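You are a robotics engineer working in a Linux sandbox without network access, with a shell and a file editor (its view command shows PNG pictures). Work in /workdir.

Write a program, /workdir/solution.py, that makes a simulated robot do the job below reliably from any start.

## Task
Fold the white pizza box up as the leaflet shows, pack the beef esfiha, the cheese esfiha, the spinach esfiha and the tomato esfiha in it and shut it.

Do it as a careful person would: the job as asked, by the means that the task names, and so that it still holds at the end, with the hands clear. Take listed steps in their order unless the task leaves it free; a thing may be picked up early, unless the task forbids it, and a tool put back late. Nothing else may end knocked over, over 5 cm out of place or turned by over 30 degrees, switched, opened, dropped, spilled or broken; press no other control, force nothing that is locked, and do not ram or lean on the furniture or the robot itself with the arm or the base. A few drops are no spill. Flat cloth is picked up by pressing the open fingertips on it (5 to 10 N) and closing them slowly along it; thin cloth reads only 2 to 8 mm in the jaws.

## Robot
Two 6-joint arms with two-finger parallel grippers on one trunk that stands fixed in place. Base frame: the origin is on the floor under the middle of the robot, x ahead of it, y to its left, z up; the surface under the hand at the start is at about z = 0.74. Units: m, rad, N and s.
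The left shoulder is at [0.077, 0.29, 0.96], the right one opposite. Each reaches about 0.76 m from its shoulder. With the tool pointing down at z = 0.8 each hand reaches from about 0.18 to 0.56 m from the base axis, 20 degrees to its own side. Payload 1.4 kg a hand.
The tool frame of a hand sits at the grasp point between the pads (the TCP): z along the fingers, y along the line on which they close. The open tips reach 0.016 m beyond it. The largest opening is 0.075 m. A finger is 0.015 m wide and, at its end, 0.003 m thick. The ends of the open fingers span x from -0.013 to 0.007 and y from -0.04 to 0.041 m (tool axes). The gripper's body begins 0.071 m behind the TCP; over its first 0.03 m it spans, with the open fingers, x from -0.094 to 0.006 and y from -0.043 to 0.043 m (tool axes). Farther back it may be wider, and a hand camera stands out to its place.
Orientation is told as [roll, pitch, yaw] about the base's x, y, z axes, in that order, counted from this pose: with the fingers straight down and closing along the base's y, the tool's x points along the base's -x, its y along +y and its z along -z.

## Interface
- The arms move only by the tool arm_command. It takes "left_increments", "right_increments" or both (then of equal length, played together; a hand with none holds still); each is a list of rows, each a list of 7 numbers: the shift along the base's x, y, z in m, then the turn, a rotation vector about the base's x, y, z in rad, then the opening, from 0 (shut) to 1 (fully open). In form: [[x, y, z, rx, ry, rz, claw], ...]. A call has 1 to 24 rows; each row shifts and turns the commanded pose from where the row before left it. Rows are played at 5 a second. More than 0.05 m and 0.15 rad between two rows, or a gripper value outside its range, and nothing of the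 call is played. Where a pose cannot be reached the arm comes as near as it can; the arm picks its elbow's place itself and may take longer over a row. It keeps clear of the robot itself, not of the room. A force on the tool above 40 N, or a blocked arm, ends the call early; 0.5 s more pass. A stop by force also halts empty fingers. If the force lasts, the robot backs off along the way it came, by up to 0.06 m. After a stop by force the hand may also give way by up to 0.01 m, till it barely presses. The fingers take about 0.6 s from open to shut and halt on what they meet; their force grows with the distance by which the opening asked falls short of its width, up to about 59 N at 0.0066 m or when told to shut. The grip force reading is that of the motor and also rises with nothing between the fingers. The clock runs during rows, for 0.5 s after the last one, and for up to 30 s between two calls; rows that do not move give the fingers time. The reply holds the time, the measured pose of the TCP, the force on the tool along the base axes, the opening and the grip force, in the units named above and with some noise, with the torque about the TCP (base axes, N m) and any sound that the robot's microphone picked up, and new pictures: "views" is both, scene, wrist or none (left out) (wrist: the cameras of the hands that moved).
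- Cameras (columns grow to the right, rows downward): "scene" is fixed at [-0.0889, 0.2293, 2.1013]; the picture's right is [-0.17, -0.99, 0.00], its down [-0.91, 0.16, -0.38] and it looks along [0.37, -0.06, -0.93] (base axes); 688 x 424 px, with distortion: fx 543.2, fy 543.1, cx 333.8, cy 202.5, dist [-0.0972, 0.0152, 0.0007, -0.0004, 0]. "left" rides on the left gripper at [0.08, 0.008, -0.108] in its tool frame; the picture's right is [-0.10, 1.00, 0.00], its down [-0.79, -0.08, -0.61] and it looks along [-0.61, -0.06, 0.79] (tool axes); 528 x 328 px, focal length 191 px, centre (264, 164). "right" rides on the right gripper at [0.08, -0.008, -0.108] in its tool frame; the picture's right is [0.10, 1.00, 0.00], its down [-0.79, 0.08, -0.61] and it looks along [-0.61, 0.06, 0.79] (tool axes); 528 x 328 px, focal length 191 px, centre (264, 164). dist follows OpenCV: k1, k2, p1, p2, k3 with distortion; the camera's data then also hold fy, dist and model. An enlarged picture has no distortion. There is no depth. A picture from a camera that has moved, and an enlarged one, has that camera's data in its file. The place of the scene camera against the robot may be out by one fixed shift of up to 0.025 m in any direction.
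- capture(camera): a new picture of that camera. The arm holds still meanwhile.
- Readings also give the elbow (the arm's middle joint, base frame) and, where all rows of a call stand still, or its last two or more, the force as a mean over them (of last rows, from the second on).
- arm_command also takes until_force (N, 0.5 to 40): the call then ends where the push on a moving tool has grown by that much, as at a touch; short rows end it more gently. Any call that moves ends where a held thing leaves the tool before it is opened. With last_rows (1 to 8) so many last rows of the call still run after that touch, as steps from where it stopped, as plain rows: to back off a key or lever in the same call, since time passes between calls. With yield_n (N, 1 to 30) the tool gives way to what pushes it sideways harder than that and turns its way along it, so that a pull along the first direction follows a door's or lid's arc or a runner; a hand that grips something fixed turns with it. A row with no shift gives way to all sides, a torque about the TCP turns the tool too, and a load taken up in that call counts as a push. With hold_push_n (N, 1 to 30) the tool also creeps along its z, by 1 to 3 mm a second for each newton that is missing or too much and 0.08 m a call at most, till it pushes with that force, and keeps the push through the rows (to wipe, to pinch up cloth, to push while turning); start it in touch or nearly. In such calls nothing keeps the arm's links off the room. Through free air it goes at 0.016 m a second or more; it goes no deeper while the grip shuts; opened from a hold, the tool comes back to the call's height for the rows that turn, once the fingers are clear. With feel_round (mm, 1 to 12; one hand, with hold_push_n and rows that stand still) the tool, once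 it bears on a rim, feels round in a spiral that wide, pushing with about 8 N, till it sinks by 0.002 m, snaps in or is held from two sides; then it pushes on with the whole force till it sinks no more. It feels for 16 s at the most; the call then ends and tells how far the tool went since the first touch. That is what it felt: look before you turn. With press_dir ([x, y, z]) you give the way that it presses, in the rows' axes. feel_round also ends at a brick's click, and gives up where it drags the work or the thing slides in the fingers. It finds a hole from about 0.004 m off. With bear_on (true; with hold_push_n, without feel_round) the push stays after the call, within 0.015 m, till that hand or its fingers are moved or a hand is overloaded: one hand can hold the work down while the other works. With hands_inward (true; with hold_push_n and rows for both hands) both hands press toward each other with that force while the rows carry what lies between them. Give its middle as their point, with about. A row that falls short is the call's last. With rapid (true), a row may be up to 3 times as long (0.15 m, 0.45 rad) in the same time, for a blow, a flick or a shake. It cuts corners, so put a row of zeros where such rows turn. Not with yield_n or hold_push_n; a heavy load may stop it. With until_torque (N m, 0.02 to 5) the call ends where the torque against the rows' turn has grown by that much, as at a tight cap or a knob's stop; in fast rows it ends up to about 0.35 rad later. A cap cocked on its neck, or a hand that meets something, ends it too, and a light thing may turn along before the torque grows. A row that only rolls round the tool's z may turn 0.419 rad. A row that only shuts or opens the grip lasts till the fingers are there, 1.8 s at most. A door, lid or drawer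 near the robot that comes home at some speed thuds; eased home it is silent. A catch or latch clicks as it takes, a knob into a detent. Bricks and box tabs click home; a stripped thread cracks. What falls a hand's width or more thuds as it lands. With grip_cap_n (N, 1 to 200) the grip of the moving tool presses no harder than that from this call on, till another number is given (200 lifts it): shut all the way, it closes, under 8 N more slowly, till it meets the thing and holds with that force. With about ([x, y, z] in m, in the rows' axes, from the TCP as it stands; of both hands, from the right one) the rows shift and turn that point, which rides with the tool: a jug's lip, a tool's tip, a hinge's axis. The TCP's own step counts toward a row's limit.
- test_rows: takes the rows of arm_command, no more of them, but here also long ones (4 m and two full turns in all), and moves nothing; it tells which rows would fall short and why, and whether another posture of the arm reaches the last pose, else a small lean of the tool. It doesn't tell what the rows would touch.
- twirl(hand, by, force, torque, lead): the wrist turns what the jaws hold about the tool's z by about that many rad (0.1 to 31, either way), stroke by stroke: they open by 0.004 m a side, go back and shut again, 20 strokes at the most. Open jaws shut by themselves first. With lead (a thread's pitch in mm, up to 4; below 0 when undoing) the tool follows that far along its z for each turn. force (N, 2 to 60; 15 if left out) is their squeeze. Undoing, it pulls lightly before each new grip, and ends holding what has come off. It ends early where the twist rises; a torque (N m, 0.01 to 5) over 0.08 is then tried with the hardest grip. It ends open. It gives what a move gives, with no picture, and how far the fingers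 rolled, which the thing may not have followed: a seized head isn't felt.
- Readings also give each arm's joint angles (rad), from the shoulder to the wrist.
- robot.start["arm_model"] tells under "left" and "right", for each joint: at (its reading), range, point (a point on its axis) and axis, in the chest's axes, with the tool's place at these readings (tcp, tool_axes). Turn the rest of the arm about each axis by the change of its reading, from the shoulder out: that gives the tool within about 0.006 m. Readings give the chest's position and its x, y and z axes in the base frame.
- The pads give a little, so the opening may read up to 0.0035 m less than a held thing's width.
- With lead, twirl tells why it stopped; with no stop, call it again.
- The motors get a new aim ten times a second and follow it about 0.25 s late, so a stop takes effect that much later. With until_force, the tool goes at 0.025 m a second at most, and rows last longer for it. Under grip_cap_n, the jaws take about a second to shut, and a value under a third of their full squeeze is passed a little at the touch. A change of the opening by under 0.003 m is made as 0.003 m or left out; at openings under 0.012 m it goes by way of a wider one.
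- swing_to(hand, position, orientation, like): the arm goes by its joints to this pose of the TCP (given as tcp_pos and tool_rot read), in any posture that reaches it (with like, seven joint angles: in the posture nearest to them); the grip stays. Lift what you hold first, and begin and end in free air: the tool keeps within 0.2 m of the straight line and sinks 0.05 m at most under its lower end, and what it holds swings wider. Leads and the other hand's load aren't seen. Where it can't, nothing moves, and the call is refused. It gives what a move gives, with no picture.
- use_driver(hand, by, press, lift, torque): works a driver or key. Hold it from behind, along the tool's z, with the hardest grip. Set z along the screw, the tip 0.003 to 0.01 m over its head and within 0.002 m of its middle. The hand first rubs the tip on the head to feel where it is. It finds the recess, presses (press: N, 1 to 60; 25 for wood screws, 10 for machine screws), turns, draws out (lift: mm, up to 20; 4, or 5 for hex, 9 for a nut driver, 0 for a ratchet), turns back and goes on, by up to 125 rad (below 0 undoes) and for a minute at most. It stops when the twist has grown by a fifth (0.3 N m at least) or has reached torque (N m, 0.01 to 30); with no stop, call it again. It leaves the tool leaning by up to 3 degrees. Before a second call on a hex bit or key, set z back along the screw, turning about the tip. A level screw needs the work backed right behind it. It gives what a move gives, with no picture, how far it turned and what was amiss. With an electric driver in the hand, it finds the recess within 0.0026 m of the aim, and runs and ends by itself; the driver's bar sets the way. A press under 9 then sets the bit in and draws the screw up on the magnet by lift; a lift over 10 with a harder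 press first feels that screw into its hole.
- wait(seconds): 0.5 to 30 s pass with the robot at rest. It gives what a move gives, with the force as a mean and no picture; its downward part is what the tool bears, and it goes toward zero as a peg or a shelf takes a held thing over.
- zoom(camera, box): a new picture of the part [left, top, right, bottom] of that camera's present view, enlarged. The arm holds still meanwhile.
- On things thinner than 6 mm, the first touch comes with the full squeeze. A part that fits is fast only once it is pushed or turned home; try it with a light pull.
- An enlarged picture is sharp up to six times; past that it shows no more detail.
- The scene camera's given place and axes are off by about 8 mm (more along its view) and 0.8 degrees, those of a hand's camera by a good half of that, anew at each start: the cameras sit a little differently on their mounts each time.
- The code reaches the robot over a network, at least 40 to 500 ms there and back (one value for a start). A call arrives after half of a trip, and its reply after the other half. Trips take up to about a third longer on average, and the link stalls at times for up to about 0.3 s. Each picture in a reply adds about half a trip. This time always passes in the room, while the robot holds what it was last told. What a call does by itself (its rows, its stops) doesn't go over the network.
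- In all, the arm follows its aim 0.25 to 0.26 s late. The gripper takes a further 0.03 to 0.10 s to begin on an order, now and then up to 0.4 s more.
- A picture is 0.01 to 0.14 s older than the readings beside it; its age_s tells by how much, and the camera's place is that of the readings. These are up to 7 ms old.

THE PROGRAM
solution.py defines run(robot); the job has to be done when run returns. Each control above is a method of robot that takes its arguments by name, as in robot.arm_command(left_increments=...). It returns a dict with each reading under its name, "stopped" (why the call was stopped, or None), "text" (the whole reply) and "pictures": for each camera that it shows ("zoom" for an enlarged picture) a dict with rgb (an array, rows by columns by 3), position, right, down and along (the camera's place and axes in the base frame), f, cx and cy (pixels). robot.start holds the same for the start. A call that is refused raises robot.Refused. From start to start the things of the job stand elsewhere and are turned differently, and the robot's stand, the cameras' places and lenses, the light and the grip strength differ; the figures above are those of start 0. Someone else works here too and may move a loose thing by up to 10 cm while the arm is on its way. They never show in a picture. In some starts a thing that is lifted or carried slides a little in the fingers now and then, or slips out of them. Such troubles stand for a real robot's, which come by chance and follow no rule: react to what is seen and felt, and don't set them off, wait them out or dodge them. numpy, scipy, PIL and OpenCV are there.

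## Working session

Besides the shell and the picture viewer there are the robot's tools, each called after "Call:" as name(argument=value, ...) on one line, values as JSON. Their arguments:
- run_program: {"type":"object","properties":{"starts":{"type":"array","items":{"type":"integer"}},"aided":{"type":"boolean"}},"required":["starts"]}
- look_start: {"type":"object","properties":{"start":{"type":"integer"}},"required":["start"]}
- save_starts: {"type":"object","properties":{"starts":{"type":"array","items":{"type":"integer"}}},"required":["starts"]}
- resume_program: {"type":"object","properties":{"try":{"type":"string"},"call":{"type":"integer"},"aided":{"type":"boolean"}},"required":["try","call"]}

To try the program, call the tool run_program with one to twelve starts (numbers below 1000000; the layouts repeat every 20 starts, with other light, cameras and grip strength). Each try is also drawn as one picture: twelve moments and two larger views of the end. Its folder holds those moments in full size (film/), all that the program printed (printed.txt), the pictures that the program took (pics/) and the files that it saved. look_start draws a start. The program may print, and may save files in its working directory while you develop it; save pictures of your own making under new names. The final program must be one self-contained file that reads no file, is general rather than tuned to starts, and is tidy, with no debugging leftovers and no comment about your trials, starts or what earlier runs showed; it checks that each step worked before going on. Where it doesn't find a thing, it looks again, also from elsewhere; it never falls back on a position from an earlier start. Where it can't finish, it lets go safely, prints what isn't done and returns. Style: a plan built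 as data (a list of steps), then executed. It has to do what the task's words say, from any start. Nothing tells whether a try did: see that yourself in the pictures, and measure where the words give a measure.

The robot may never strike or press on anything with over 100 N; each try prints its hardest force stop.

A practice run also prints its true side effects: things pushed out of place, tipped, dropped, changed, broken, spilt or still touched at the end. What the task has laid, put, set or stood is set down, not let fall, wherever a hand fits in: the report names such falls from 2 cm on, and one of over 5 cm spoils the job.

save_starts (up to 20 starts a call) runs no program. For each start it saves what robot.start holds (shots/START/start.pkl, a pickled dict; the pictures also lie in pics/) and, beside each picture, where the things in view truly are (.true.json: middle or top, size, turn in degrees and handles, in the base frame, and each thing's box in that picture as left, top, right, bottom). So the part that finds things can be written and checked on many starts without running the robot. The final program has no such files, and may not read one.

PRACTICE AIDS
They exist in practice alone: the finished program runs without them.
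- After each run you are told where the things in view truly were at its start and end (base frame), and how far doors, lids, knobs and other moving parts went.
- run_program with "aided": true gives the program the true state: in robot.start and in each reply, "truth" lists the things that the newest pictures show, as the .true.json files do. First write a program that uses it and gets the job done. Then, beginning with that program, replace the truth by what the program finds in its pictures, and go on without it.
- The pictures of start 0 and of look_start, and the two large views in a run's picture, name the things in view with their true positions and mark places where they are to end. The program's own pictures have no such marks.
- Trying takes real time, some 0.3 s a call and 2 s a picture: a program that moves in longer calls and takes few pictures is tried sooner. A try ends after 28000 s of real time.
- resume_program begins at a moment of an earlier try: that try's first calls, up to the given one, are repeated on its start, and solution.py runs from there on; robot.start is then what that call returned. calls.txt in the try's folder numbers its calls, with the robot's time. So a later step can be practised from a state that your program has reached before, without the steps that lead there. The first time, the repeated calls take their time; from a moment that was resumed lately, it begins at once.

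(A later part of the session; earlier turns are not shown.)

Call:
run_program(starts=[0,1,2,4,5,6,7,9,10,11,12,13], aided=true)

```text
start 0: the program ran to its end; ended at 1691 s after 849 calls; force stops 0; side effects: none; picture: runs/073_start0/film.png
truly, at the start (base frame, m): white pizza box middle [0.376, 0.246, 0.741], turned 3.0 degrees; beef esfiha middle [0.319, -0.226, 0.752], turned -78.0 degrees; white pizza box inside top [0.376, 0.248, 0.743], turned 3.0 degrees; cheese esfiha middle [0.374, -0.156, 0.752], turned -8.0 degrees; spinach esfiha middle [0.452, -0.197, 0.752], turned 62.0 degrees; tomato esfiha middle [0.506, -0.127, 0.752], turned 132.0 degrees; white pizza box left front ear middle [0.266, 0.119, 0.741], turned to -0.0 degrees (shut 90.0, open 0.0); white pizza box front wall middle [0.381, 0.126, 0.741], turned to -0.0 degrees (shut 90.0, open 0.0); white pizza box wall top middle [0.382, 0.098, 0.741], turned to -0.0 degrees (shut 90.0, open 0.0); white pizza box inner wall middle [0.384, 0.071, 0.741], turned to 0.0 degrees (shut 90.0, open 0.0); white pizza box left side middle [0.26, 0.241, 0.741], turned to 0.0 degrees (shut 90.0, open 0.0); esfiha tray middle [0.413, -0.177, 0.744], turned -78.0 degrees; white pizza box right front ear middle [0.497, 0.129, 0.741], turned to -0.0 degrees (shut 90.0, open 0.0); white pizza box right side middle [0.491, 0.251, 0.741], turned to 0.0 degrees (shut 90.0, open 0.0); white pizza box left back ear middle [0.255, 0.361, 0.741], turned to 0.0 degrees (shut 90.0, open 0.0); white pizza box back wall middle [0.37, 0.367, 0.741], turned to -0.0 degrees (shut 90.0, open 0.0)
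truly, at the end (base frame, m): white pizza box middle [0.362, 0.089, 0.741], turned -1.0 degrees; beef esfiha middle [0.319, -0.226, 0.752], turned -78.0 degrees; white pizza box inside top [0.362, 0.09, 0.743], turned -1.0 degrees; cheese esfiha middle [0.374, -0.156, 0.752], turned -8.0 degrees; spinach esfiha middle [0.452, -0.197, 0.752], turned 62.0 degrees; tomato esfiha middle [0.506, -0.127, 0.752], turned 132.0 degrees; white pizza box left back ear middle [0.3, 0.183, 0.766], turned to 90.1 degrees (shut 90.0, open 0.0); white pizza box left lid wing middle [0.28, 0.299, 0.831], turned to 88.6 degrees (shut 90.0, open 0.0); white pizza box lid middle [0.367, 0.305, 0.813], turned to 8.8 degrees (shut 90.0, open 0.0); white pizza box back wall middle [0.365, 0.207, 0.752], turned to 25.2 degrees (shut 90.0, open 0.0); white pizza box right back ear middle [0.429, 0.18, 0.766], turned to 90.0 degrees (shut 90.0, open 0.0); white pizza box left side middle [0.271, 0.091, 0.766], turned to 89.2 degrees (shut 90.0, open 0.0); white pizza box right lid wing middle [0.453, 0.295, 0.831], turned to 93.9 degrees (shut 90.0, open 0.0); white pizza box right side middle [0.454, 0.087, 0.766], turned to 88.8 degrees (shut 90.0, open 0.0); white pizza box wall top middle [0.36, -0.005, 0.79], turned to 79.7 degrees (shut 90.0, open 0.0); white pizza box lid flap middle [0.369, 0.376, 0.884], turned to 68.3 degrees (shut 90.0, open 0.0)
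truly, parts that move: white pizza box left front ear turns from 90 (shut) to 0 (open) degrees: -0 at the start, -30.9 to 160.2 on the way, 89.6 at the end; white pizza box front wall turns from 90 (shut) to 0 (open) degrees: -0 at the start, -3.2 to 91.3 on the way, 89.5 at the end; white pizza box wall top turns from 90 (shut) to 0 (open) degrees: -0 at the start, -0.3 to 97 on the way, 79.7 at the end; white pizza box inner wall turns from 90 (shut) to 0 (open) degrees: 0 at the start, 0 to 109.4 on the way, 99.3 at the end; white pizza box left side turns from 90 (shut) to 0 (open) degrees: 0 at the start, 0 to 147.4 on the way, 89.2 at the end; white pizza box right front ear turns from 90 (shut) to 0 (open) degrees: -0 at the start, -26.4 to 154.9 on the way, 89.6 at the end; white pizza box right side turns from 90 (shut) to 0 (open) degrees: 0 at the start, 0 to 145.7 on the way, 88.8 at the end; white pizza box left back ear turns from 90 (shut) to 0 (open) degrees: 0 at the start, -30.8 to 162.6 on the way, 90.1 at the end
While trying to fold in the far wing: a pose is out of reach.
While trying to fold in the far wing: a pose is out of reach.
While trying to fold in the far wing: a pose is out of reach.
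While trying to pack the beef esfiha: it is not where it was.
While trying to pack the beef esfiha: it is not where it was.
While trying to pack the beef esfiha: it is not where it was.
While trying to pack the beef esfiha: it is not where it was.
While trying to pack the beef esfiha: it is not where it was.
While trying to pack the beef esfiha: it is not where it was.
GAVE UP 6 tries to pack the beef esfiha have failed
TIME 1748 cpu 171 sim 1690 {'arm_command': 1201, 'wait': 185, 'capture': 99, 'zoom': 3}

start 1: the program ran to its end; ended at 1711 s after 685 calls; force stops 3, the hardest at 46 N; side effects: es tray on the floor; es tray was pushed out of place; picture: runs/073_start1/film.png
truly, at the start (base frame, m): white pizza box middle [0.283, 0.127, 0.741], turned 0.0 degrees; beef esfiha middle [0.278, -0.182, 0.752], turned -150.0 degrees; white pizza box inside top [0.283, 0.129, 0.743], turned 0.0 degrees; cheese esfiha middle [0.36, -0.213, 0.752], turned -80.0 degrees; spinach esfiha middle [0.345, -0.3, 0.752], turned -10.0 degrees; tomato esfiha middle [0.427, -0.331, 0.752], turned 60.0 degrees; white pizza box front wall middle [0.283, 0.007, 0.741], turned to -0.0 degrees (shut 90.0, open 0.0); esfiha tray middle [0.352, -0.257, 0.744], turned -150.0 degrees; white pizza box wall top middle [0.282, -0.021, 0.741], turned to -0.0 degrees (shut 90.0, open 0.0); white pizza box inner wall middle [0.282, -0.048, 0.741], turned to 0.0 degrees (shut 90.0, open 0.0); white pizza box left front ear middle [0.167, 0.005, 0.741], turned to -0.0 degrees (shut 90.0, open 0.0); white pizza box right front ear middle [0.398, 0.004, 0.741], turned to -0.0 degrees (shut 90.0, open 0.0); white pizza box left side middle [0.167, 0.128, 0.741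], turned to 0.0 degrees (shut 90.0, open 0.0); white pizza box right side middle [0.399, 0.127, 0.741], turned to 0.0 degrees (shut 90.0, open 0.0); white pizza box back wall middle [0.284, 0.248, 0.741], turned to -0.0 degrees (shut 90.0, open 0.0); white pizza box left back ear middle [0.168, 0.248, 0.741], turned to 0.0 degrees (shut 90.0, open 0.0)
truly, at the end (base frame, m): white pizza box middle [0.471, -0.26, 0.741], turned 8.0 degrees; beef esfiha middle [0.521, -0.21, 0.751], turned -168.0 degrees; white pizza box inside top [0.471, -0.258, 0.743], turned 8.0 degrees; cheese esfiha middle [0.521, -0.287, 0.751], turned -4.0 degrees; spinach esfiha middle [0.423, -0.23, 0.751], turned 23.0 degrees; tomato esfiha middle [0.437, -0.304, 0.751], turned 127.0 degrees; white pizza box lid flap middle [0.433, -0.002, 0.899], turned to 72.5 degrees (shut 90.0, open 0.0); white pizza box left lid wing middle [0.356, -0.079, 0.831], turned to 88.5 degrees (shut 90.0, open 0.0); white pizza box lid middle [0.441, -0.055, 0.816], turned to 36.4 degrees (shut 90.0, open 0.0); white pizza box right lid wing middle [0.53, -0.053, 0.831], turned to 83.9 degrees (shut 90.0, open 0.0); white pizza box left back ear middle [0.393, -0.179, 0.766], turned to 93.4 degrees (shut 90.0, open 0.0); white pizza box left side middle [0.38, -0.273, 0.766], turned to 88.8 degrees (shut 90.0, open 0.0); white pizza box back wall middle [0.453, -0.141, 0.746], turned to 9.9 degrees (shut 90.0, open 0.0); white pizza box wall top middle [0.485, -0.352, 0.79], turned to 81.5 degrees (shut 90.0, open 0.0); white pizza box front wall middle [0.485, -0.355, 0.766], turned to 89.5 degrees (shut 90.0, open 0.0); white pizza box inner wall middle [0.484, -0.348, 0.767], turned to 97.6 degrees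 (shut 90.0, open 0.0)
truly, parts that move: white pizza box front wall turns from 90 (shut) to 0 (open) degrees: -0 at the start, -1.9 to 90.6 on the way, 89.5 at the end; white pizza box wall top turns from 90 (shut) to 0 (open) degrees: -0 at the start, -0.4 to 97.5 on the way, 81.5 at the end; white pizza box inner wall turns from 90 (shut) to 0 (open) degrees: 0 at the start, 0 to 109.6 on the way, 97.6 at the end; white pizza box left front ear turns from 90 (shut) to 0 (open) degrees: -0 at the start, -27.9 to 159.9 on the way, 89.6 at the end; white pizza box right front ear turns from 90 (shut) to 0 (open) degrees: -0 at the start, -28.2 to 149.7 on the way, 89.6 at the end; white pizza box left side turns from 90 (shut) to 0 (open) degrees: 0 at the start, 0 to 146.7 on the way, 88.8 at the end; white pizza box right side turns from 90 (shut) to 0 (open) degrees: 0 at the start, 0 to 146.8 on the way, 88.8 at the end; white pizza box back wall turns from 90 (shut) to 0 (open) degrees: -0 at the start, -0.3 to 90.5 on the way, 9.9 at the end
While trying to raise the far side wall: a pose is out of reach.
While trying to shut the lid: stopped in row 8 (left hand): the force on the tool passed its limit at 46 N (the readings are from after the stop); the commanded pose is now the measured one.
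While trying to shut the lid: stopped in row 13 (left hand): the force on the tool passed its limit at 45 N (the readings are from after the stop); the commanded pose is now the measured one.
While trying to shut the lid: the box is not where it was.
While trying to shut the lid: stopped in row 11 (left hand): the force on the tool passed its limit at 41 N (the readings are from after the stop); the commanded pose is now the measured one.
While trying to shut the lid: the box is not where it was.
GAVE UP the box is not to be seen
TIME 1963 cpu 209 sim 1710 {'arm_command': 1409, 'wait': 178, 'capture': 86, 'zoom': 3}

start 2: the program ran to its end; ended at 1409 s after 713 calls; force stops 3, the hardest at 68 N; side effects: none; picture: runs/073_start2/film.png
truly, at the start (base frame, m): white pizza box middle [0.276, 0.16, 0.741], turned 9.0 degrees; beef esfiha middle [0.431, -0.145, 0.752], turned 109.0 degrees; white pizza box inside top [0.276, 0.161, 0.743], turned 9.0 degrees; cheese esfiha middle [0.385, -0.22, 0.752], turned 179.0 degrees; spinach esfiha middle [0.302, -0.19, 0.752], turned -111.0 degrees; tomato esfiha middle [0.256, -0.265, 0.752], turned -41.0 degrees; white pizza box front wall middle [0.296, 0.041, 0.741], turned to -0.0 degrees (shut 90.0, open 0.0); white pizza box wall top middle [0.3, 0.014, 0.741], turned to -0.0 degrees (shut 90.0, open 0.0); esfiha tray middle [0.344, -0.205, 0.744], turned 109.0 degrees; white pizza box inner wall middle [0.305, -0.013, 0.741], turned to 0.0 degrees (shut 90.0, open 0.0); white pizza box left front ear middle [0.182, 0.02, 0.741], turned to -0.0 degrees (shut 90.0, open 0.0); white pizza box left side middle [0.162, 0.141, 0.741], turned to 0.0 degrees (shut 90.0, open 0.0); white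 pizza box right front ear middle [0.41, 0.058, 0.741], turned to -0.0 degrees (shut 90.0, open 0.0); white pizza box right side middle [0.39, 0.179, 0.741], turned to 0.0 degrees (shut 90.0, open 0.0); white pizza box back wall middle [0.256, 0.279, 0.741], turned to -0.0 degrees (shut 90.0, open 0.0); white pizza box right back ear middle [0.37, 0.297, 0.741], turned to 0.0 degrees (shut 90.0, open 0.0)
truly, at the end (base frame, m): white pizza box middle [0.32, 0.048, 0.741], turned -5.0 degrees; beef esfiha middle [0.365, 0.09, 0.751], turned 125.0 degrees; white pizza box inside top [0.32, 0.049, 0.743], turned -5.0 degrees; cheese esfiha middle [0.362, 0.002, 0.751], turned -111.0 degrees; spinach esfiha middle [0.28, 0.099, 0.751], turned -49.0 degrees; tomato esfiha middle [0.277, 0.012, 0.751], turned -50.0 degrees; white pizza box wall top middle [0.312, -0.046, 0.79], turned to 82.0 degrees (shut 90.0, open 0.0); white pizza box inner wall middle [0.313, -0.042, 0.767], turned to 97.1 degrees (shut 90.0, open 0.0); white pizza box front wall middle [0.312, -0.049, 0.766], turned to 89.5 degrees (shut 90.0, open 0.0); white pizza box left side middle [0.229, 0.055, 0.766], turned to 89.5 degrees (shut 90.0, open 0.0); white pizza box right side middle [0.411, 0.04, 0.766], turned to 89.3 degrees (shut 90.0, open 0.0); white pizza box left back ear middle [0.263, 0.145, 0.766], turned to 91.1 degrees (shut 90.0, open 0.0); white pizza box right back ear middle [0.392, 0.134, 0.766], turned to 91.4 degrees (shut 90.0, open 0.0); white pizza box back wall middle [0.33, 0.168, 0.744], turned to 5.9 degrees (shut 90.0, open 0.0); white pizza box left lid wing middle [0.25, 0.261, 0.82], turned to 89.9 degrees (shut 90.0, open 0.0); esfiha tray middle [0.344, -0.221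, 0.744], turned 106.0 degrees
truly, parts that move: white pizza box front wall turns from 90 (shut) to 0 (open) degrees: -0 at the start, -5.3 to 90.6 on the way, 89.5 at the end; white pizza box wall top turns from 90 (shut) to 0 (open) degrees: -0 at the start, -0.4 to 97.8 on the way, 82 at the end; white pizza box inner wall turns from 90 (shut) to 0 (open) degrees: 0 at the start, 0 to 109.9 on the way, 97.1 at the end; white pizza box left front ear turns from 90 (shut) to 0 (open) degrees: -0 at the start, -28.5 to 159.8 on the way, 89.6 at the end; white pizza box left side turns from 90 (shut) to 0 (open) degrees: 0 at the start, 0 to 146.9 on the way, 89.5 at the end; white pizza box right front ear turns from 90 (shut) to 0 (open) degrees: -0 at the start, -27.4 to 155.3 on the way, 89.6 at the end; white pizza box right side turns from 90 (shut) to 0 (open) degrees: 0 at the start, 0 to 146 on the way, 89.3 at the end; white pizza box back wall turns from 90 (shut) to 0 (open) degrees: -0 at the start, -0.6 to 90.8 on the way, 5.9 at the end
While trying to fold in the far wing: a pose is out of reach.
While trying to fold in the far wing: a pose is out of reach.
While trying to fold in the far wing: a pose is out of reach.
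While trying to shut the lid: stopped in row 3 (left hand): the force on the tool passed its limit at 68 N (the readings are from after the stop); the commanded pose is now the measured one.
While trying to shut the lid: stopped in row 6 (left hand): the force on the tool passed its limit at 45 N (the readings are from after the stop); the commanded pose is now the measured one.
While trying to shut the lid: stopped in row 16 (left hand): the force on the tool passed its limit at 43 N (the readings are from after the stop); the commanded pose is now the measured one.
While trying to shut the lid: the box is not where it was.
TIME 1638 cpu 177 sim 1409 {'arm_command': 1181, 'wait': 136, 'capture': 59, 'zoom': 2}

start 4: the program ran to its end; ended at 1479 s after 708 calls; force stops 3, the hardest at 59 N; side effects: es tray was pushed out of place; esfiha box lid is still touched; esfiha box flap is still touched; picture: runs/073_start4/film.png
truly, at the start (base frame, m): white pizza box middle [0.304, 0.214, 0.741], turned -24.0 degrees; beef esfiha middle [0.242, -0.148, 0.752], turned -86.0 degrees; white pizza box inside top [0.305, 0.216, 0.743], turned -24.0 degrees; cheese esfiha middle [0.305, -0.087, 0.752], turned -16.0 degrees; spinach esfiha middle [0.377, -0.138, 0.752], turned 54.0 degrees; tomato esfiha middle [0.441, -0.077, 0.752], turned 124.0 degrees; white pizza box front wall middle [0.255, 0.104, 0.741], turned to -0.0 degrees (shut 90.0, open 0.0); white pizza box wall top middle [0.244, 0.079, 0.741], turned to -0.0 degrees (shut 90.0, open 0.0); white pizza box right front ear middle [0.359, 0.055, 0.741], turned to -0.0 degrees (shut 90.0, open 0.0); white pizza box right side middle [0.41, 0.167, 0.741], turned to 0.0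 degrees (shut 90.0, open 0.0); white pizza box inner wall middle [0.233, 0.054, 0.741], turned to 0.0 degrees (shut 90.0, open 0.0); white pizza box left side middle [0.198, 0.261, 0.741], turned to 0.0 degrees (shut 90.0, open 0.0); white pizza box back wall middle [0.353, 0.325, 0.741], turned to -0.0 degrees (shut 90.0, open 0.0); white pizza box right back ear middle [0.458, 0.277, 0.741], turned to 0.0 degrees (shut 90.0, open 0.0); white pizza box left back ear middle [0.248, 0.371, 0.741], turned to 0.0 degrees (shut 90.0, open 0.0); esfiha tray middle [0.341, -0.113, 0.744], turned -86.0 degrees
truly, at the end (base frame, m): white pizza box middle [0.22, -0.016, 0.741], turned -52.0 degrees; beef esfiha middle [0.288, -0.022, 0.751], turned 174.0 degrees; white pizza box inside top [0.221, -0.015, 0.743], turned -52.0 degrees; cheese esfiha middle [0.218, -0.073, 0.751], turned -25.0 degrees; spinach esfiha middle [0.229, 0.049, 0.751], turned -5.0 degrees; tomato esfiha middle [0.167, -0.006, 0.751], turned 46.0 degrees; white pizza box lid flap middle [0.371, 0.103, 0.952], turned to 22.1 degrees (shut 90.0, open 0.0); white pizza box lid middle [0.352, 0.088, 0.845], turned to 55.1 degrees (shut 90.0, open 0.0); white pizza box right lid wing middle [0.392, 0.009, 0.853], turned to 89.9 degrees (shut 90.0, open 0.0); white pizza box left lid wing middle [0.284, 0.146, 0.853], turned to 88.4 degrees (shut 90.0, open 0.0); white pizza box back wall middle [0.314, 0.058, 0.749], turned to 18.5 degrees (shut 90.0, open 0.0); white pizza box right back ear middle [0.332, -0.01, 0.765], turned to 93.3 degrees (shut 90.0, open 0.0); white pizza box left back ear middle [0.252, 0.091, 0.765], turned to 92.7 degrees (shut 90.0, open 0.0); white pizza box right side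 middle [0.277, -0.088, 0.766], turned to 90.0 degrees (shut 90.0, open 0.0); white pizza box left side middle [0.163, 0.056, 0.766], turned to 90.1 degrees (shut 90.0, open 0.0); white pizza box wall top middle [0.146, -0.074, 0.79], turned to 82.6 degrees (shut 90.0, open 0.0)
truly, parts that move: white pizza box front wall turns from 90 (shut) to 0 (open) degrees: -0 at the start, -1.1 to 90.6 on the way, 89.5 at the end; white pizza box wall top turns from 90 (shut) to 0 (open) degrees: -0 at the start, -0.4 to 97.6 on the way, 82.6 at the end; white pizza box right front ear turns from 90 (shut) to 0 (open) degrees: -0 at the start, -29 to 149.3 on the way, 89.6 at the end; white pizza box right side turns from 90 (shut) to 0 (open) degrees: 0 at the start, 0 to 147 on the way, 90 at the end; white pizza box inner wall turns from 90 (shut) to 0 (open) degrees: 0 at the start, 0 to 109.1 on the way, 96.5 at the end; white pizza box left side turns from 90 (shut) to 0 (open) degrees: 0 at the start, 0 to 149.9 on the way, 90.1 at the end; white pizza box back wall turns from 90 (shut) to 0 (open) degrees: -0 at the start, -0.8 to 90.7 on the way, 18.5 at the end; white pizza box right back ear turns from 90 (shut) to 0 (open) degrees: 0 at the start, -28.9 to 163.5 on the way, 93.3 at the end
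While trying to fold in the far wing: the edge slipped off the finger.
While trying to shut the lid: stopped in row 3 (left hand): the force on the tool passed its limit at 59 N (the readings are from after the stop); the commanded pose is now the measured one.
While trying to shut the lid: stopped in row 9 (left hand): the force on the tool passed its limit at 47 N (the readings are from after the stop); the commanded pose is now the measured one.
While trying to shut the lid: stopped in row 19 (left hand): the force on the tool passed its limit at 45 N (the readings are from after the stop); the commanded pose is now the measured one.
TIME 1693 cpu 173 sim 1478 {'arm_command': 1202, 'wait': 144, 'capture': 73, 'zoom': 3}

start 5: the program ran to its end; ended at 1487 s after 678 calls; force stops 0; side effects: none; picture: runs/073_start5/film.png
truly, at the start (base frame, m): white pizza box middle [0.507, 0.164, 0.741], turned -1.0 degrees; beef esfiha middle [0.556, -0.124, 0.752], turned 78.0 degrees; white pizza box inside top [0.507, 0.166, 0.743], turned -1.0 degrees; cheese esfiha middle [0.478, -0.165, 0.752], turned 148.0 degrees; spinach esfiha middle [0.423, -0.096, 0.752], turned -142.0 degrees; tomato esfiha middle [0.345, -0.137, 0.752], turned -72.0 degrees; white pizza box left side middle [0.391, 0.166, 0.741], turned to 0.0 degrees (shut 90.0, open 0.0); white pizza box left front ear middle [0.389, 0.044, 0.741], turned to -0.0 degrees (shut 90.0, open 0.0); white pizza box left back ear middle [0.394, 0.286, 0.741], turned to 0.0 degrees (shut 90.0, open 0.0); white pizza box front wall middle [0.505, 0.043, 0.741], turned to -0.0 degrees (shut 90.0, open 0.0); white pizza box wall top middle [0.504, 0.016, 0.741], turned to -0.0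 degrees (shut 90.0, open 0.0); white pizza box inner wall middle [0.503, -0.011, 0.741], turned to 0.0 degrees (shut 90.0, open 0.0); white pizza box back wall middle [0.509, 0.285, 0.741], turned to -0.0 degrees (shut 90.0, open 0.0); white pizza box left lid wing middle [0.406, 0.405, 0.741], turned to 0.0 degrees (shut 90.0, open 0.0); esfiha tray middle [0.451, -0.131, 0.744], turned 78.0 degrees; white pizza box right side middle [0.623, 0.161, 0.741], turned to 0.0 degrees (shut 90.0, open 0.0)
truly, at the end (base frame, m): white pizza box middle [0.349, 0.097, 0.741], turned -11.0 degrees; white pizza box inside top [0.349, 0.099, 0.743], turned -11.0 degrees; white pizza box lid middle [0.35, 0.103, 0.786], turned to 93.3 degrees (shut 90.0, open 0.0); white pizza box wall top middle [0.331, 0.005, 0.79], turned to 81.1 degrees (shut 90.0, open 0.0); white pizza box left lid wing middle [0.264, 0.117, 0.767], turned to 89.1 degrees (shut 90.0, open 0.0); white pizza box left side middle [0.259, 0.114, 0.766], turned to 89.5 degrees (shut 90.0, open 0.0); white pizza box inner wall middle [0.332, 0.009, 0.767], turned to 98.0 degrees (shut 90.0, open 0.0); white pizza box lid flap middle [0.333, 0.013, 0.763], turned to 86.7 degrees (shut 90.0, open 0.0); white pizza box front wall middle [0.33, 0.002, 0.766], turned to 89.5 degrees (shut 90.0, open 0.0); white pizza box right lid wing middle [0.434, 0.084, 0.767], turned to 93.5 degrees (shut 90.0, open 0.0); white pizza box back wall middle [0.367, 0.192, 0.766], turned to 88.7 degrees (shut 90.0, open 0.0); white pizza box left back ear middle [0.303, 0.2, 0.766], turned to 90.3 degrees (shut 90.0, open 0.0); white pizza box right side middle [0.439, 0.079, 0.766], turned to 89.5 degrees (shut 90.0, open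 0.0); white pizza box right back ear middle [0.43, 0.176, 0.766], turned to 90.1 degrees (shut 90.0, open 0.0); esfiha tray middle [0.451, -0.131, 0.744], turned 78.0 degrees
truly, parts that move: white pizza box left side turns from 90 (shut) to 0 (open) degrees: 0 at the start, 0 to 146.4 on the way, 89.5 at the end; white pizza box left front ear turns from 90 (shut) to 0 (open) degrees: -0 at the start, -27.9 to 159.1 on the way, 89.6 at the end; white pizza box left back ear turns from 90 (shut) to 0 (open) degrees: 0 at the start, -27.9 to 163.8 on the way, 90.3 at the end; white pizza box front wall turns from 90 (shut) to 0 (open) degrees: -0 at the start, -1.9 to 91 on the way, 89.5 at the end; white pizza box wall top turns from 90 (shut) to 0 (open) degrees: -0 at the start, -0.4 to 97.2 on the way, 81.1 at the end; white pizza box inner wall turns from 90 (shut) to 0 (open) degrees: 0 at the start, 0 to 109.6 on the way, 98 at the end; white pizza box back wall turns from 90 (shut) to 0 (open) degrees: -0 at the start, -1.7 to 90.5 on the way, 88.7 at the end; white pizza box left lid wing turns from 90 (shut) to 0 (open) degrees: 0 at the start, 0 to 159.6 on the way, 89.1 at the end
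While trying to pack the spinach esfiha: it is not where it was.
TIME 1637 cpu 150 sim 1486 {'arm_command': 1168, 'wait': 167, 'capture': 80, 'zoom': 3}

start 6: the program ran to its end; ended at 1169 s after 571 calls; force stops 4, the hardest at 40 N; side effects: none; picture: runs/073_start6/film.png
truly, at the start (base frame, m): white pizza box middle [0.512, 0.13, 0.741], turned 9.0 degrees; beef esfiha middle [0.42, -0.204, 0.752], turned -97.0 degrees; white pizza box inside top [0.512, 0.131, 0.743], turned 9.0 degrees; cheese esfiha middle [0.495, -0.157, 0.752], turned -27.0 degrees; spinach esfiha middle [0.555, -0.221, 0.752], turned 43.0 degrees; tomato esfiha middle [0.63, -0.174, 0.752], turned 113.0 degrees; white pizza box left side middle [0.398, 0.112, 0.741], turned to 0.0 degrees (shut 90.0, open 0.0); white pizza box left front ear middle [0.417, -0.009, 0.741], turned to -0.0 degrees (shut 90.0, open 0.0); white pizza box left back ear middle [0.379, 0.23, 0.741], turned to 0.0 degrees (shut 90.0, open 0.0); white pizza box front wall middle [0.531, 0.01, 0.741], turned to -0.0 degrees (shut 90.0, open 0.0); white pizza box wall top middle [0.535, -0.017, 0.741], turned to -0.0 degrees (shut 90.0, open 0.0); white pizza box inner wall middle [0.539, -0.043, 0.741], turned to 0.0 degrees (shut 90.0, open 0.0); white pizza box back wall middle [0.493, 0.249, 0.741], turned to -0.0 degrees (shut 90.0, open 0.0); white pizza box left lid wing middle [0.37, 0.35, 0.741], turned to 0.0 degrees (shut 90.0, open 0.0); esfiha tray middle [0.525, -0.189, 0.744], turned -97.0 degrees; white pizza box right side middle [0.626, 0.148, 0.741], turned to 0.0 degrees (shut 90.0, open 0.0)
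truly, at the end (base frame, m): white pizza box middle [0.356, 0.069, 0.742], turned -12.0 degrees; beef esfiha middle [0.421, -0.206, 0.752], turned -97.0 degrees; white pizza box inside top [0.356, 0.07, 0.743], turned -12.0 degrees; cheese esfiha middle [0.495, -0.159, 0.752], turned -27.0 degrees; spinach esfiha middle [0.556, -0.222, 0.752], turned 43.0 degrees; tomato esfiha middle [0.63, -0.175, 0.752], turned 113.0 degrees; white pizza box left back ear middle [0.312, 0.172, 0.766], turned to 93.5 degrees (shut 90.0, open 0.0); white pizza box right back ear middle [0.439, 0.149, 0.766], turned to 83.6 degrees (shut 90.0, open 0.0); white pizza box back wall middle [0.381, 0.187, 0.742], turned to -0.3 degrees (shut 90.0, open 0.0); white pizza box left side middle [0.266, 0.088, 0.766], turned to 89.6 degrees (shut 90.0, open 0.0); white pizza box right side middle [0.445, 0.049, 0.766], turned to 89.3 degrees (shut 90.0, open 0.0); white pizza box wall top middle [0.336, -0.023, 0.79], turned to 79.7 degrees (shut 90.0, open 0.0); white pizza box lid middle [0.406, 0.3, 0.741], turned to 0.2 degrees (shut 90.0, open 0.0); white pizza box inner wall middle [0.337, -0.019, 0.767], turned to 99.3 degrees (shut 90.0, open 0.0); white pizza box right lid wing middle [0.49, 0.285, 0.76], turned to 94.2 degrees (shut 90.0, open 0.0); white pizza box front wall middle [0.335, -0.026, 0.766], turned to 89.5 degrees (shut 90.0, open 0.0)
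truly, parts that move: white pizza box left side turns from 90 (shut) to 0 (open) degrees: 0 at the start, 0 to 147.6 on the way, 89.6 at the end; white pizza box left front ear turns from 90 (shut) to 0 (open) degrees: -0 at the start, -31.7 to 164.4 on the way, 89.6 at the end; white pizza box left back ear turns from 90 (shut) to 0 (open) degrees: 0 at the start, -31.7 to 163.5 on the way, 93.5 at the end; white pizza box front wall turns from 90 (shut) to 0 (open) degrees: -0 at the start, -0.1 to 91.3 on the way, 89.5 at the end; white pizza box wall top turns from 90 (shut) to 0 (open) degrees: -0 at the start, -0 to 97.2 on the way, 79.7 at the end; white pizza box inner wall turns from 90 (shut) to 0 (open) degrees: 0 at the start, 0 to 109.6 on the way, 99.3 at the end; white pizza box back wall turns from 90 (shut) to 0 (open) degrees: -0 at the start, -0.8 to 2.3 on the way, -0.3 at the end; white pizza box left lid wing turns from 90 (shut) to 0 (open) degrees: 0 at the start, 0 to 0.6 on the way, 0.6 at the end
While trying to fold in the near wing: stopped in row 3 (right hand): the force on the tool passed its limit at 40 N (the readings are from after the stop); the commanded pose is now the measured one.
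While trying to fold in the near wing: stopped in row 3 (right hand): the force on the tool passed its limit at 40 N (the readings are from after the stop); the commanded pose is now the measured one.
While trying to fold in the near wing: no clear way for the hands.
While trying to fold in the near wing: no clear way for the hands.
While trying to fold in the near wing: stopped in row 3 (right hand): the force on the tool passed its limit at 40 N (the readings are from after the stop); the commanded pose is now the measured one.
While trying to fold in the near wing: stopped in row 3 (right hand): the force on the tool passed its limit at 40 N (the readings are from after the stop); the commanded pose is now the measured one.
GAVE UP 6 tries to fold in the near wing have failed
TIME 1470 cpu 187 sim 1169 {'arm_command': 978, 'wait': 151, 'capture': 52, 'zoom': 2}

start 7: the program ran to its end; ended at 1276 s after 692 calls; force stops 0; side effects: none; picture: runs/073_start7/film.png
truly, at the start (base frame, m): white pizza box middle [0.377, 0.209, 0.741], turned -1.0 degrees; beef esfiha middle [0.501, -0.133, 0.752], turned 68.0 degrees; white pizza box inside top [0.377, 0.211, 0.743], turned -1.0 degrees; cheese esfiha middle [0.417, -0.159, 0.752], turned 138.0 degrees; spinach esfiha middle [0.376, -0.081, 0.752], turned -152.0 degrees; tomato esfiha middle [0.292, -0.107, 0.752], turned -82.0 degrees; white pizza box left front ear middle [0.259, 0.089, 0.741], turned to -0.0 degrees (shut 90.0, open 0.0); white pizza box front wall middle [0.375, 0.089, 0.741], turned to -0.0 degrees (shut 90.0, open 0.0); esfiha tray middle [0.396, -0.12, 0.744], turned 68.0 degrees; white pizza box left side middle [0.261, 0.212, 0.741], turned to 0.0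 degrees (shut 90.0, open 0.0); white pizza box wall top middle [0.374, 0.061, 0.741], turned to -0.0 degrees (shut 90.0, open 0.0); white pizza box inner wall middle [0.374, 0.034, 0.741], turned to 0.0 degrees (shut 90.0, open 0.0); white pizza box right front ear middle [0.49, 0.085, 0.741], turned to -0.0 degrees (shut 90.0, open 0.0); white pizza box right side middle [0.493, 0.207, 0.741], turned to 0.0 degrees (shut 90.0, open 0.0); white pizza box left back ear middle [0.264, 0.332, 0.741], turned to 0.0 degrees (shut 90.0, open 0.0); white pizza box back wall middle [0.379, 0.33, 0.741], turned to -0.0 degrees (shut 90.0, open 0.0)
truly, at the end (base frame, m): white pizza box middle [0.387, 0.118, 0.741], turned -2.0 degrees; white pizza box inside top [0.387, 0.12, 0.743], turned -2.0 degrees; white pizza box lid middle [0.387, 0.124, 0.786], turned to 93.5 degrees (shut 90.0, open 0.0); white pizza box wall top middle [0.385, 0.025, 0.79], turned to 79.3 degrees (shut 90.0, open 0.0); white pizza box left lid wing middle [0.3, 0.124, 0.767], turned to 87.8 degrees (shut 90.0, open 0.0); white pizza box left side middle [0.296, 0.12, 0.766], turned to 89.5 degrees (shut 90.0, open 0.0); white pizza box inner wall middle [0.385, 0.028, 0.767], turned to 99.7 degrees (shut 90.0, open 0.0); white pizza box lid flap middle [0.385, 0.032, 0.763], turned to 86.4 degrees (shut 90.0, open 0.0); white pizza box front wall middle [0.385, 0.021, 0.766], turned to 89.5 degrees (shut 90.0, open 0.0); white pizza box right lid wing middle [0.474, 0.119, 0.767], turned to 91.9 degrees (shut 90.0, open 0.0); white pizza box back wall middle [0.39, 0.215, 0.766], turned to 88.5 degrees (shut 90.0, open 0.0); white pizza box right side middle [0.479, 0.116, 0.766], turned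 to 89.5 degrees (shut 90.0, open 0.0); white pizza box right back ear middle [0.454, 0.209, 0.766], turned to 90.4 degrees (shut 90.0, open 0.0); esfiha tray middle [0.397, -0.12, 0.744], turned 68.0 degrees; pizza box leaflet middle [0.699, -0.064, 0.873], turned -86.0 degrees
truly, parts that move: white pizza box left front ear turns from 90 (shut) to 0 (open) degrees: -0 at the start, -30.4 to 160.6 on the way, 89.6 at the end; white pizza box front wall turns from 90 (shut) to 0 (open) degrees: -0 at the start, -1.8 to 90.7 on the way, 89.5 at the end; white pizza box left side turns from 90 (shut) to 0 (open) degrees: 0 at the start, 0 to 147.3 on the way, 89.5 at the end; white pizza box wall top turns from 90 (shut) to 0 (open) degrees: -0 at the start, -0.3 to 96.4 on the way, 79.3 at the end; white pizza box inner wall turns from 90 (shut) to 0 (open) degrees: 0 at the start, 0 to 108.7 on the way, 99.7 at the end; white pizza box right front ear turns from 90 (shut) to 0 (open) degrees: -0 at the start, -11.8 to 158 on the way, 89.6 at the end; white pizza box right side turns from 90 (shut) to 0 (open) degrees: 0 at the start, 0 to 145.8 on the way, 89.5 at the end; white pizza box left back ear turns from 90 (shut) to 0 (open) degrees: 0 at the start, -30.4 to 163.4 on the way, 89.5 at the end
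While trying to pack the spinach esfiha: it is not where it was.
TIME 1570 cpu 142 sim 1276 {'arm_command': 1142, 'wait': 148, 'capture': 64, 'zoom': 2}

start 9: the program ran to its end; ended at 1426 s after 639 calls; force stops 2, the hardest at 64 N; side effects: none; picture: runs/073_start9/film.png
truly, at the start (base frame, m): white pizza box middle [0.387, 0.103, 0.741], turned -14.0 degrees; beef esfiha middle [0.38, -0.26, 0.752], turned -77.0 degrees; white pizza box inside top [0.387, 0.105, 0.743], turned -14.0 degrees; cheese esfiha middle [0.433, -0.19, 0.752], turned -7.0 degrees; spinach esfiha middle [0.512, -0.229, 0.752], turned 63.0 degrees; tomato esfiha middle [0.565, -0.158, 0.752], turned 133.0 degrees; esfiha tray middle [0.472, -0.209, 0.744], turned -77.0 degrees; white pizza box left side middle [0.275, 0.131, 0.741], turned to 0.0 degrees (shut 90.0, open 0.0); white pizza box left front ear middle [0.245, 0.012, 0.741], turned to -0.0 degrees (shut 90.0, open 0.0); white pizza box inner wall middle [0.345, -0.067, 0.741], turned to 0.0 degrees (shut 90.0, open 0.0); white pizza box wall top middle [0.351, -0.04, 0.741], turned to -0.0 degrees (shut 90.0, open 0.0); white pizza box front wall middle [0.358, -0.014, 0.741], turned to -0.0 degrees (shut 90.0, open 0.0); white pizza box right front ear middle [0.47, -0.043, 0.741], turned to -0.0 degrees (shut 90.0, open 0.0); white pizza box left back ear middle [0.304, 0.248, 0.741], turned to 0.0 degrees (shut 90.0, open 0.0); white pizza box back wall middle [0.416, 0.221, 0.741], turned to -0.0 degrees (shut 90.0, open 0.0); white pizza box right side middle [0.499, 0.076, 0.741], turned to 0.0 degrees (shut 90.0, open 0.0)
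truly, at the end (base frame, m): white pizza box middle [0.387, 0.086, 0.741], turned 20.0 degrees; beef esfiha middle [0.411, 0.148, 0.751], turned 4.0 degrees; white pizza box inside top [0.386, 0.088, 0.743], turned 20.0 degrees; cheese esfiha middle [0.442, 0.061, 0.751], turned 88.0 degrees; spinach esfiha middle [0.33, 0.12, 0.751], turned 121.0 degrees; tomato esfiha middle [0.362, 0.036, 0.751], turned -141.0 degrees; white pizza box lid flap middle [0.35, 0.187, 0.958], turned to 74.1 degrees (shut 90.0, open 0.0); white pizza box left lid wing middle [0.266, 0.161, 0.865], turned to 88.6 degrees (shut 90.0, open 0.0); white pizza box lid middle [0.342, 0.209, 0.862], turned to 55.2 degrees (shut 90.0, open 0.0); white pizza box right lid wing middle [0.428, 0.22, 0.865], turned to 96.0 degrees (shut 90.0, open 0.0); white pizza box left side middle [0.301, 0.054, 0.766], turned to 89.4 degrees (shut 90.0, open 0.0); white pizza box wall top middle [0.419, -0.002, 0.79], turned to 81.9 degrees (shut 90.0, open 0.0); white pizza box left back ear middle [0.294, 0.149, 0.766], turned to 93.8 degrees (shut 90.0, open 0.0); white pizza box inner wall middle [0.418, 0.002, 0.767], turned to 97.1 degrees (shut 90.0, open 0.0); white pizza box left front ear middle [0.36, -0.023, 0.766], turned to 89.6 degrees (shut 90.0, open 0.0); white pizza box back wall middle [0.347, 0.195, 0.756], turned to 37.5 degrees (shut 90.0, open 0.0)
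truly, parts that move: white pizza box left side turns from 90 (shut) to 0 (open) degrees: 0 at the start, 0 to 146.8 on the way, 89.4 at the end; white pizza box left front ear turns from 90 (shut) to 0 (open) degrees: -0 at the start, -28.3 to 157.3 on the way, 89.6 at the end; white pizza box inner wall turns from 90 (shut) to 0 (open) degrees: 0 at the start, 0 to 108.9 on the way, 97.1 at the end; white pizza box wall top turns from 90 (shut) to 0 (open) degrees: -0 at the start, -0.3 to 97.4 on the way, 81.9 at the end; white pizza box front wall turns from 90 (shut) to 0 (open) degrees: -0 at the start, -0.1 to 91.4 on the way, 89.5 at the end; white pizza box right front ear turns from 90 (shut) to 0 (open) degrees: -0 at the start, -28 to 143.3 on the way, 89.6 at the end; white pizza box left back ear turns from 90 (shut) to 0 (open) degrees: 0 at the start, -28.3 to 163.5 on the way, 93.8 at the end; white pizza box back wall turns from 90 (shut) to 0 (open) degrees: -0 at the start, -1.7 to 90.7 on the way, 37.5 at the end
While trying to shut the lid: stopped in row 3 (left hand): the force on the tool passed its limit at 64 N (the readings are from after the stop); the commanded pose is now the measured one.
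While trying to shut the lid: stopped in row 14 (left hand): the force on the tool passed its limit at 45 N (the readings are from after the stop); the commanded pose is now the measured one.
While trying to shut the lid: the box is not where it was.
TIME 1688 cpu 144 sim 1426 {'arm_command': 1239, 'wait': 179, 'capture': 72, 'zoom': 3}

start 10: the program ran to its end; ended at 1644 s after 850 calls; force stops 0; side effects: none; picture: runs/073_start10/film.png
truly, at the start (base frame, m): white pizza box middle [0.51, 0.199, 0.741], turned 18.0 degrees; beef esfiha middle [0.468, -0.176, 0.752], turned -85.0 degrees; white pizza box inside top [0.51, 0.201, 0.743], turned 18.0 degrees; cheese esfiha middle [0.531, -0.115, 0.752], turned -15.0 degrees; spinach esfiha middle [0.604, -0.165, 0.752], turned 55.0 degrees; tomato esfiha middle [0.667, -0.104, 0.752], turned 125.0 degrees; white pizza box left side middle [0.4, 0.164, 0.741], turned to 0.0 degrees (shut 90.0, open 0.0); white pizza box left back ear middle [0.364, 0.278, 0.741], turned to 0.0 degrees (shut 90.0, open 0.0); white pizza box left front ear middle [0.438, 0.047, 0.741], turned to -0.0 degrees (shut 90.0, open 0.0); white pizza box back wall middle [0.473, 0.314, 0.741], turned to -0.0 degrees (shut 90.0, open 0.0); white pizza box front wall middle [0.547, 0.084, 0.741], turned to -0.0 degrees (shut 90.0, open 0.0); white pizza box wall top middle [0.556, 0.058, 0.741], turned to -0.0 degrees (shut 90.0, open 0.0); white pizza box left lid wing middle [0.336, 0.395, 0.741], turned to 0.0 degrees (shut 90.0, open 0.0); white pizza box inner wall middle [0.564, 0.033, 0.741], turned to 0.0 degrees (shut 90.0, open 0.0); white pizza box right side middle [0.62, 0.235, 0.741], turned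 to 0.0 degrees (shut 90.0, open 0.0); white pizza box lid middle [0.438, 0.424, 0.741], turned to 0.0 degrees (shut 90.0, open 0.0)
truly, at the end (base frame, m): white pizza box middle [0.408, 0.102, 0.741], turned 1.0 degrees; white pizza box inside top [0.408, 0.104, 0.743], turned 1.0 degrees; white pizza box lid middle [0.408, 0.109, 0.786], turned to 93.9 degrees (shut 90.0, open 0.0); white pizza box left lid wing middle [0.322, 0.105, 0.767], turned to 92.5 degrees (shut 90.0, open 0.0); white pizza box left side middle [0.317, 0.101, 0.766], turned to 89.5 degrees (shut 90.0, open 0.0); white pizza box wall top middle [0.41, 0.009, 0.79], turned to 79.5 degrees (shut 90.0, open 0.0); white pizza box inner wall middle [0.41, 0.013, 0.767], turned to 99.5 degrees (shut 90.0, open 0.0); white pizza box front wall middle [0.41, 0.005, 0.766], turned to 89.5 degrees (shut 90.0, open 0.0); white pizza box back wall middle [0.407, 0.2, 0.766], turned to 88.2 degrees (shut 90.0, open 0.0); white pizza box right side middle [0.5, 0.104, 0.766], turned to 89.5 degrees (shut 90.0, open 0.0); white pizza box right front ear middle [0.472, 0.01, 0.766], turned to 89.6 degrees (shut 90.0, open 0.0); white pizza box right back ear middle [0.471, 0.196, 0.766], turned to 89.9 degrees (shut 90.0, open 0.0); esfiha tray middle [0.568, -0.14, 0.744], turned -85.0 degrees
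truly, parts that move: white pizza box left side turns from 90 (shut) to 0 (open) degrees: 0 at the start, 0 to 145.5 on the way, 89.5 at the end; white pizza box left back ear turns from 90 (shut) to 0 (open) degrees: 0 at the start, -25.9 to 162.5 on the way, 90.1 at the end; white pizza box left front ear turns from 90 (shut) to 0 (open) degrees: -0 at the start, -26 to 150.1 on the way, 89.6 at the end; white pizza box back wall turns from 90 (shut) to 0 (open) degrees: -0 at the start, -1.1 to 90.5 on the way, 88.2 at the end; white pizza box front wall turns from 90 (shut) to 0 (open) degrees: -0 at the start, -4.7 to 91.4 on the way, 89.5 at the end; white pizza box wall top turns from 90 (shut) to 0 (open) degrees: -0 at the start, -0.3 to 94 on the way, 79.5 at the end; white pizza box left lid wing turns from 90 (shut) to 0 (open) degrees: 0 at the start, 0 to 166.7 on the way, 92.5 at the end; white pizza box inner wall turns from 90 (shut) to 0 (open) degrees: 0 at the start, 0 to 101.1 on the way, 99.5 at the end
While trying to fold in the near wing: the edge slipped off the finger.
While trying to pack the beef esfiha: it is not where it was.
While trying to pack the beef esfiha: it is not where it was.
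While trying to pack the beef esfiha: it is not where it was.
TIME 1745 cpu 179 sim 1643 {'arm_command': 1226, 'wait': 172, 'capture': 90, 'zoom': 2}

start 11: the program ran to its end; ended at 1649 s after 803 calls; force stops 1, the hardest at 40 N; side effects: none; picture: runs/073_start11/film.png
truly, at the start (base frame, m): white pizza box middle [0.484, 0.151, 0.741], turned -15.0 degrees; beef esfiha middle [0.411, -0.235, 0.752], turned -76.0 degrees; white pizza box inside top [0.484, 0.153, 0.743], turned -15.0 degrees; cheese esfiha middle [0.464, -0.165, 0.752], turned -6.0 degrees; spinach esfiha middle [0.544, -0.203, 0.752], turned 64.0 degrees; tomato esfiha middle [0.596, -0.133, 0.752], turned 134.0 degrees; white pizza box left front ear middle [0.341, 0.062, 0.741], turned to -0.0 degrees (shut 90.0, open 0.0); white pizza box left side middle [0.372, 0.18, 0.741], turned to 0.0 degrees (shut 90.0, open 0.0); white pizza box front wall middle [0.454, 0.034, 0.741], turned to -0.0 degrees (shut 90.0, open 0.0); white pizza box wall top middle [0.447, 0.008, 0.741], turned to -0.0 degrees (shut 90.0, open 0.0); white pizza box inner wall middle [0.44, -0.019, 0.741], turned to 0.0 degrees (shut 90.0, open 0.0); white pizza box left back ear middle [0.403, 0.296, 0.741], turned to 0.0 degrees (shut 90.0, open 0.0); white pizza box back wall middle [0.514, 0.268, 0.741], turned to -0.0 degrees (shut 90.0, open 0.0); white pizza box right front ear middle [0.565, 0.003, 0.741], turned to -0.0 degrees (shut 90.0, open 0.0); esfiha tray middle [0.504, -0.184, 0.744], turned -76.0 degrees; white pizza box right side middle [0.596, 0.122, 0.741], turned to 0.0 degrees (shut 90.0, open 0.0)
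truly, at the end (base frame, m): white pizza box middle [0.392, 0.148, 0.741], turned 5.0 degrees; beef esfiha middle [0.428, 0.189, 0.751], turned -9.0 degrees; white pizza box inside top [0.391, 0.15, 0.743], turned 5.0 degrees; cheese esfiha middle [0.43, 0.119, 0.751], turned -9.0 degrees; spinach esfiha middle [0.338, 0.191, 0.751], turned 150.0 degrees; tomato esfiha middle [0.347, 0.108, 0.751], turned 118.0 degrees; white pizza box wall top middle [0.399, 0.055, 0.79], turned to 79.5 degrees (shut 90.0, open 0.0); white pizza box left side middle [0.3, 0.14, 0.766], turned to 88.7 degrees (shut 90.0, open 0.0); white pizza box inner wall middle [0.399, 0.058, 0.767], turned to 99.5 degrees (shut 90.0, open 0.0); white pizza box left back ear middle [0.319, 0.234, 0.766], turned to 94.1 degrees (shut 90.0, open 0.0); white pizza box front wall middle [0.399, 0.051, 0.766], turned to 89.5 degrees (shut 90.0, open 0.0); white pizza box right side middle [0.482, 0.155, 0.766], turned to 91.6 degrees (shut 90.0, open 0.0); white pizza box right back ear middle [0.448, 0.249, 0.765], turned to 84.1 degrees (shut 90.0, open 0.0); white pizza box back wall middle [0.382, 0.268, 0.744], turned to 6.0 degrees (shut 90.0, open 0.0); white pizza box left lid wing middle [0.286, 0.365, 0.8], turned to 87.6 degrees (shut 90.0, open 0.0); white pizza box lid middle [0.373, 0.376, 0.781], turned to 16.2 degrees (shut 90.0, open 0.0)
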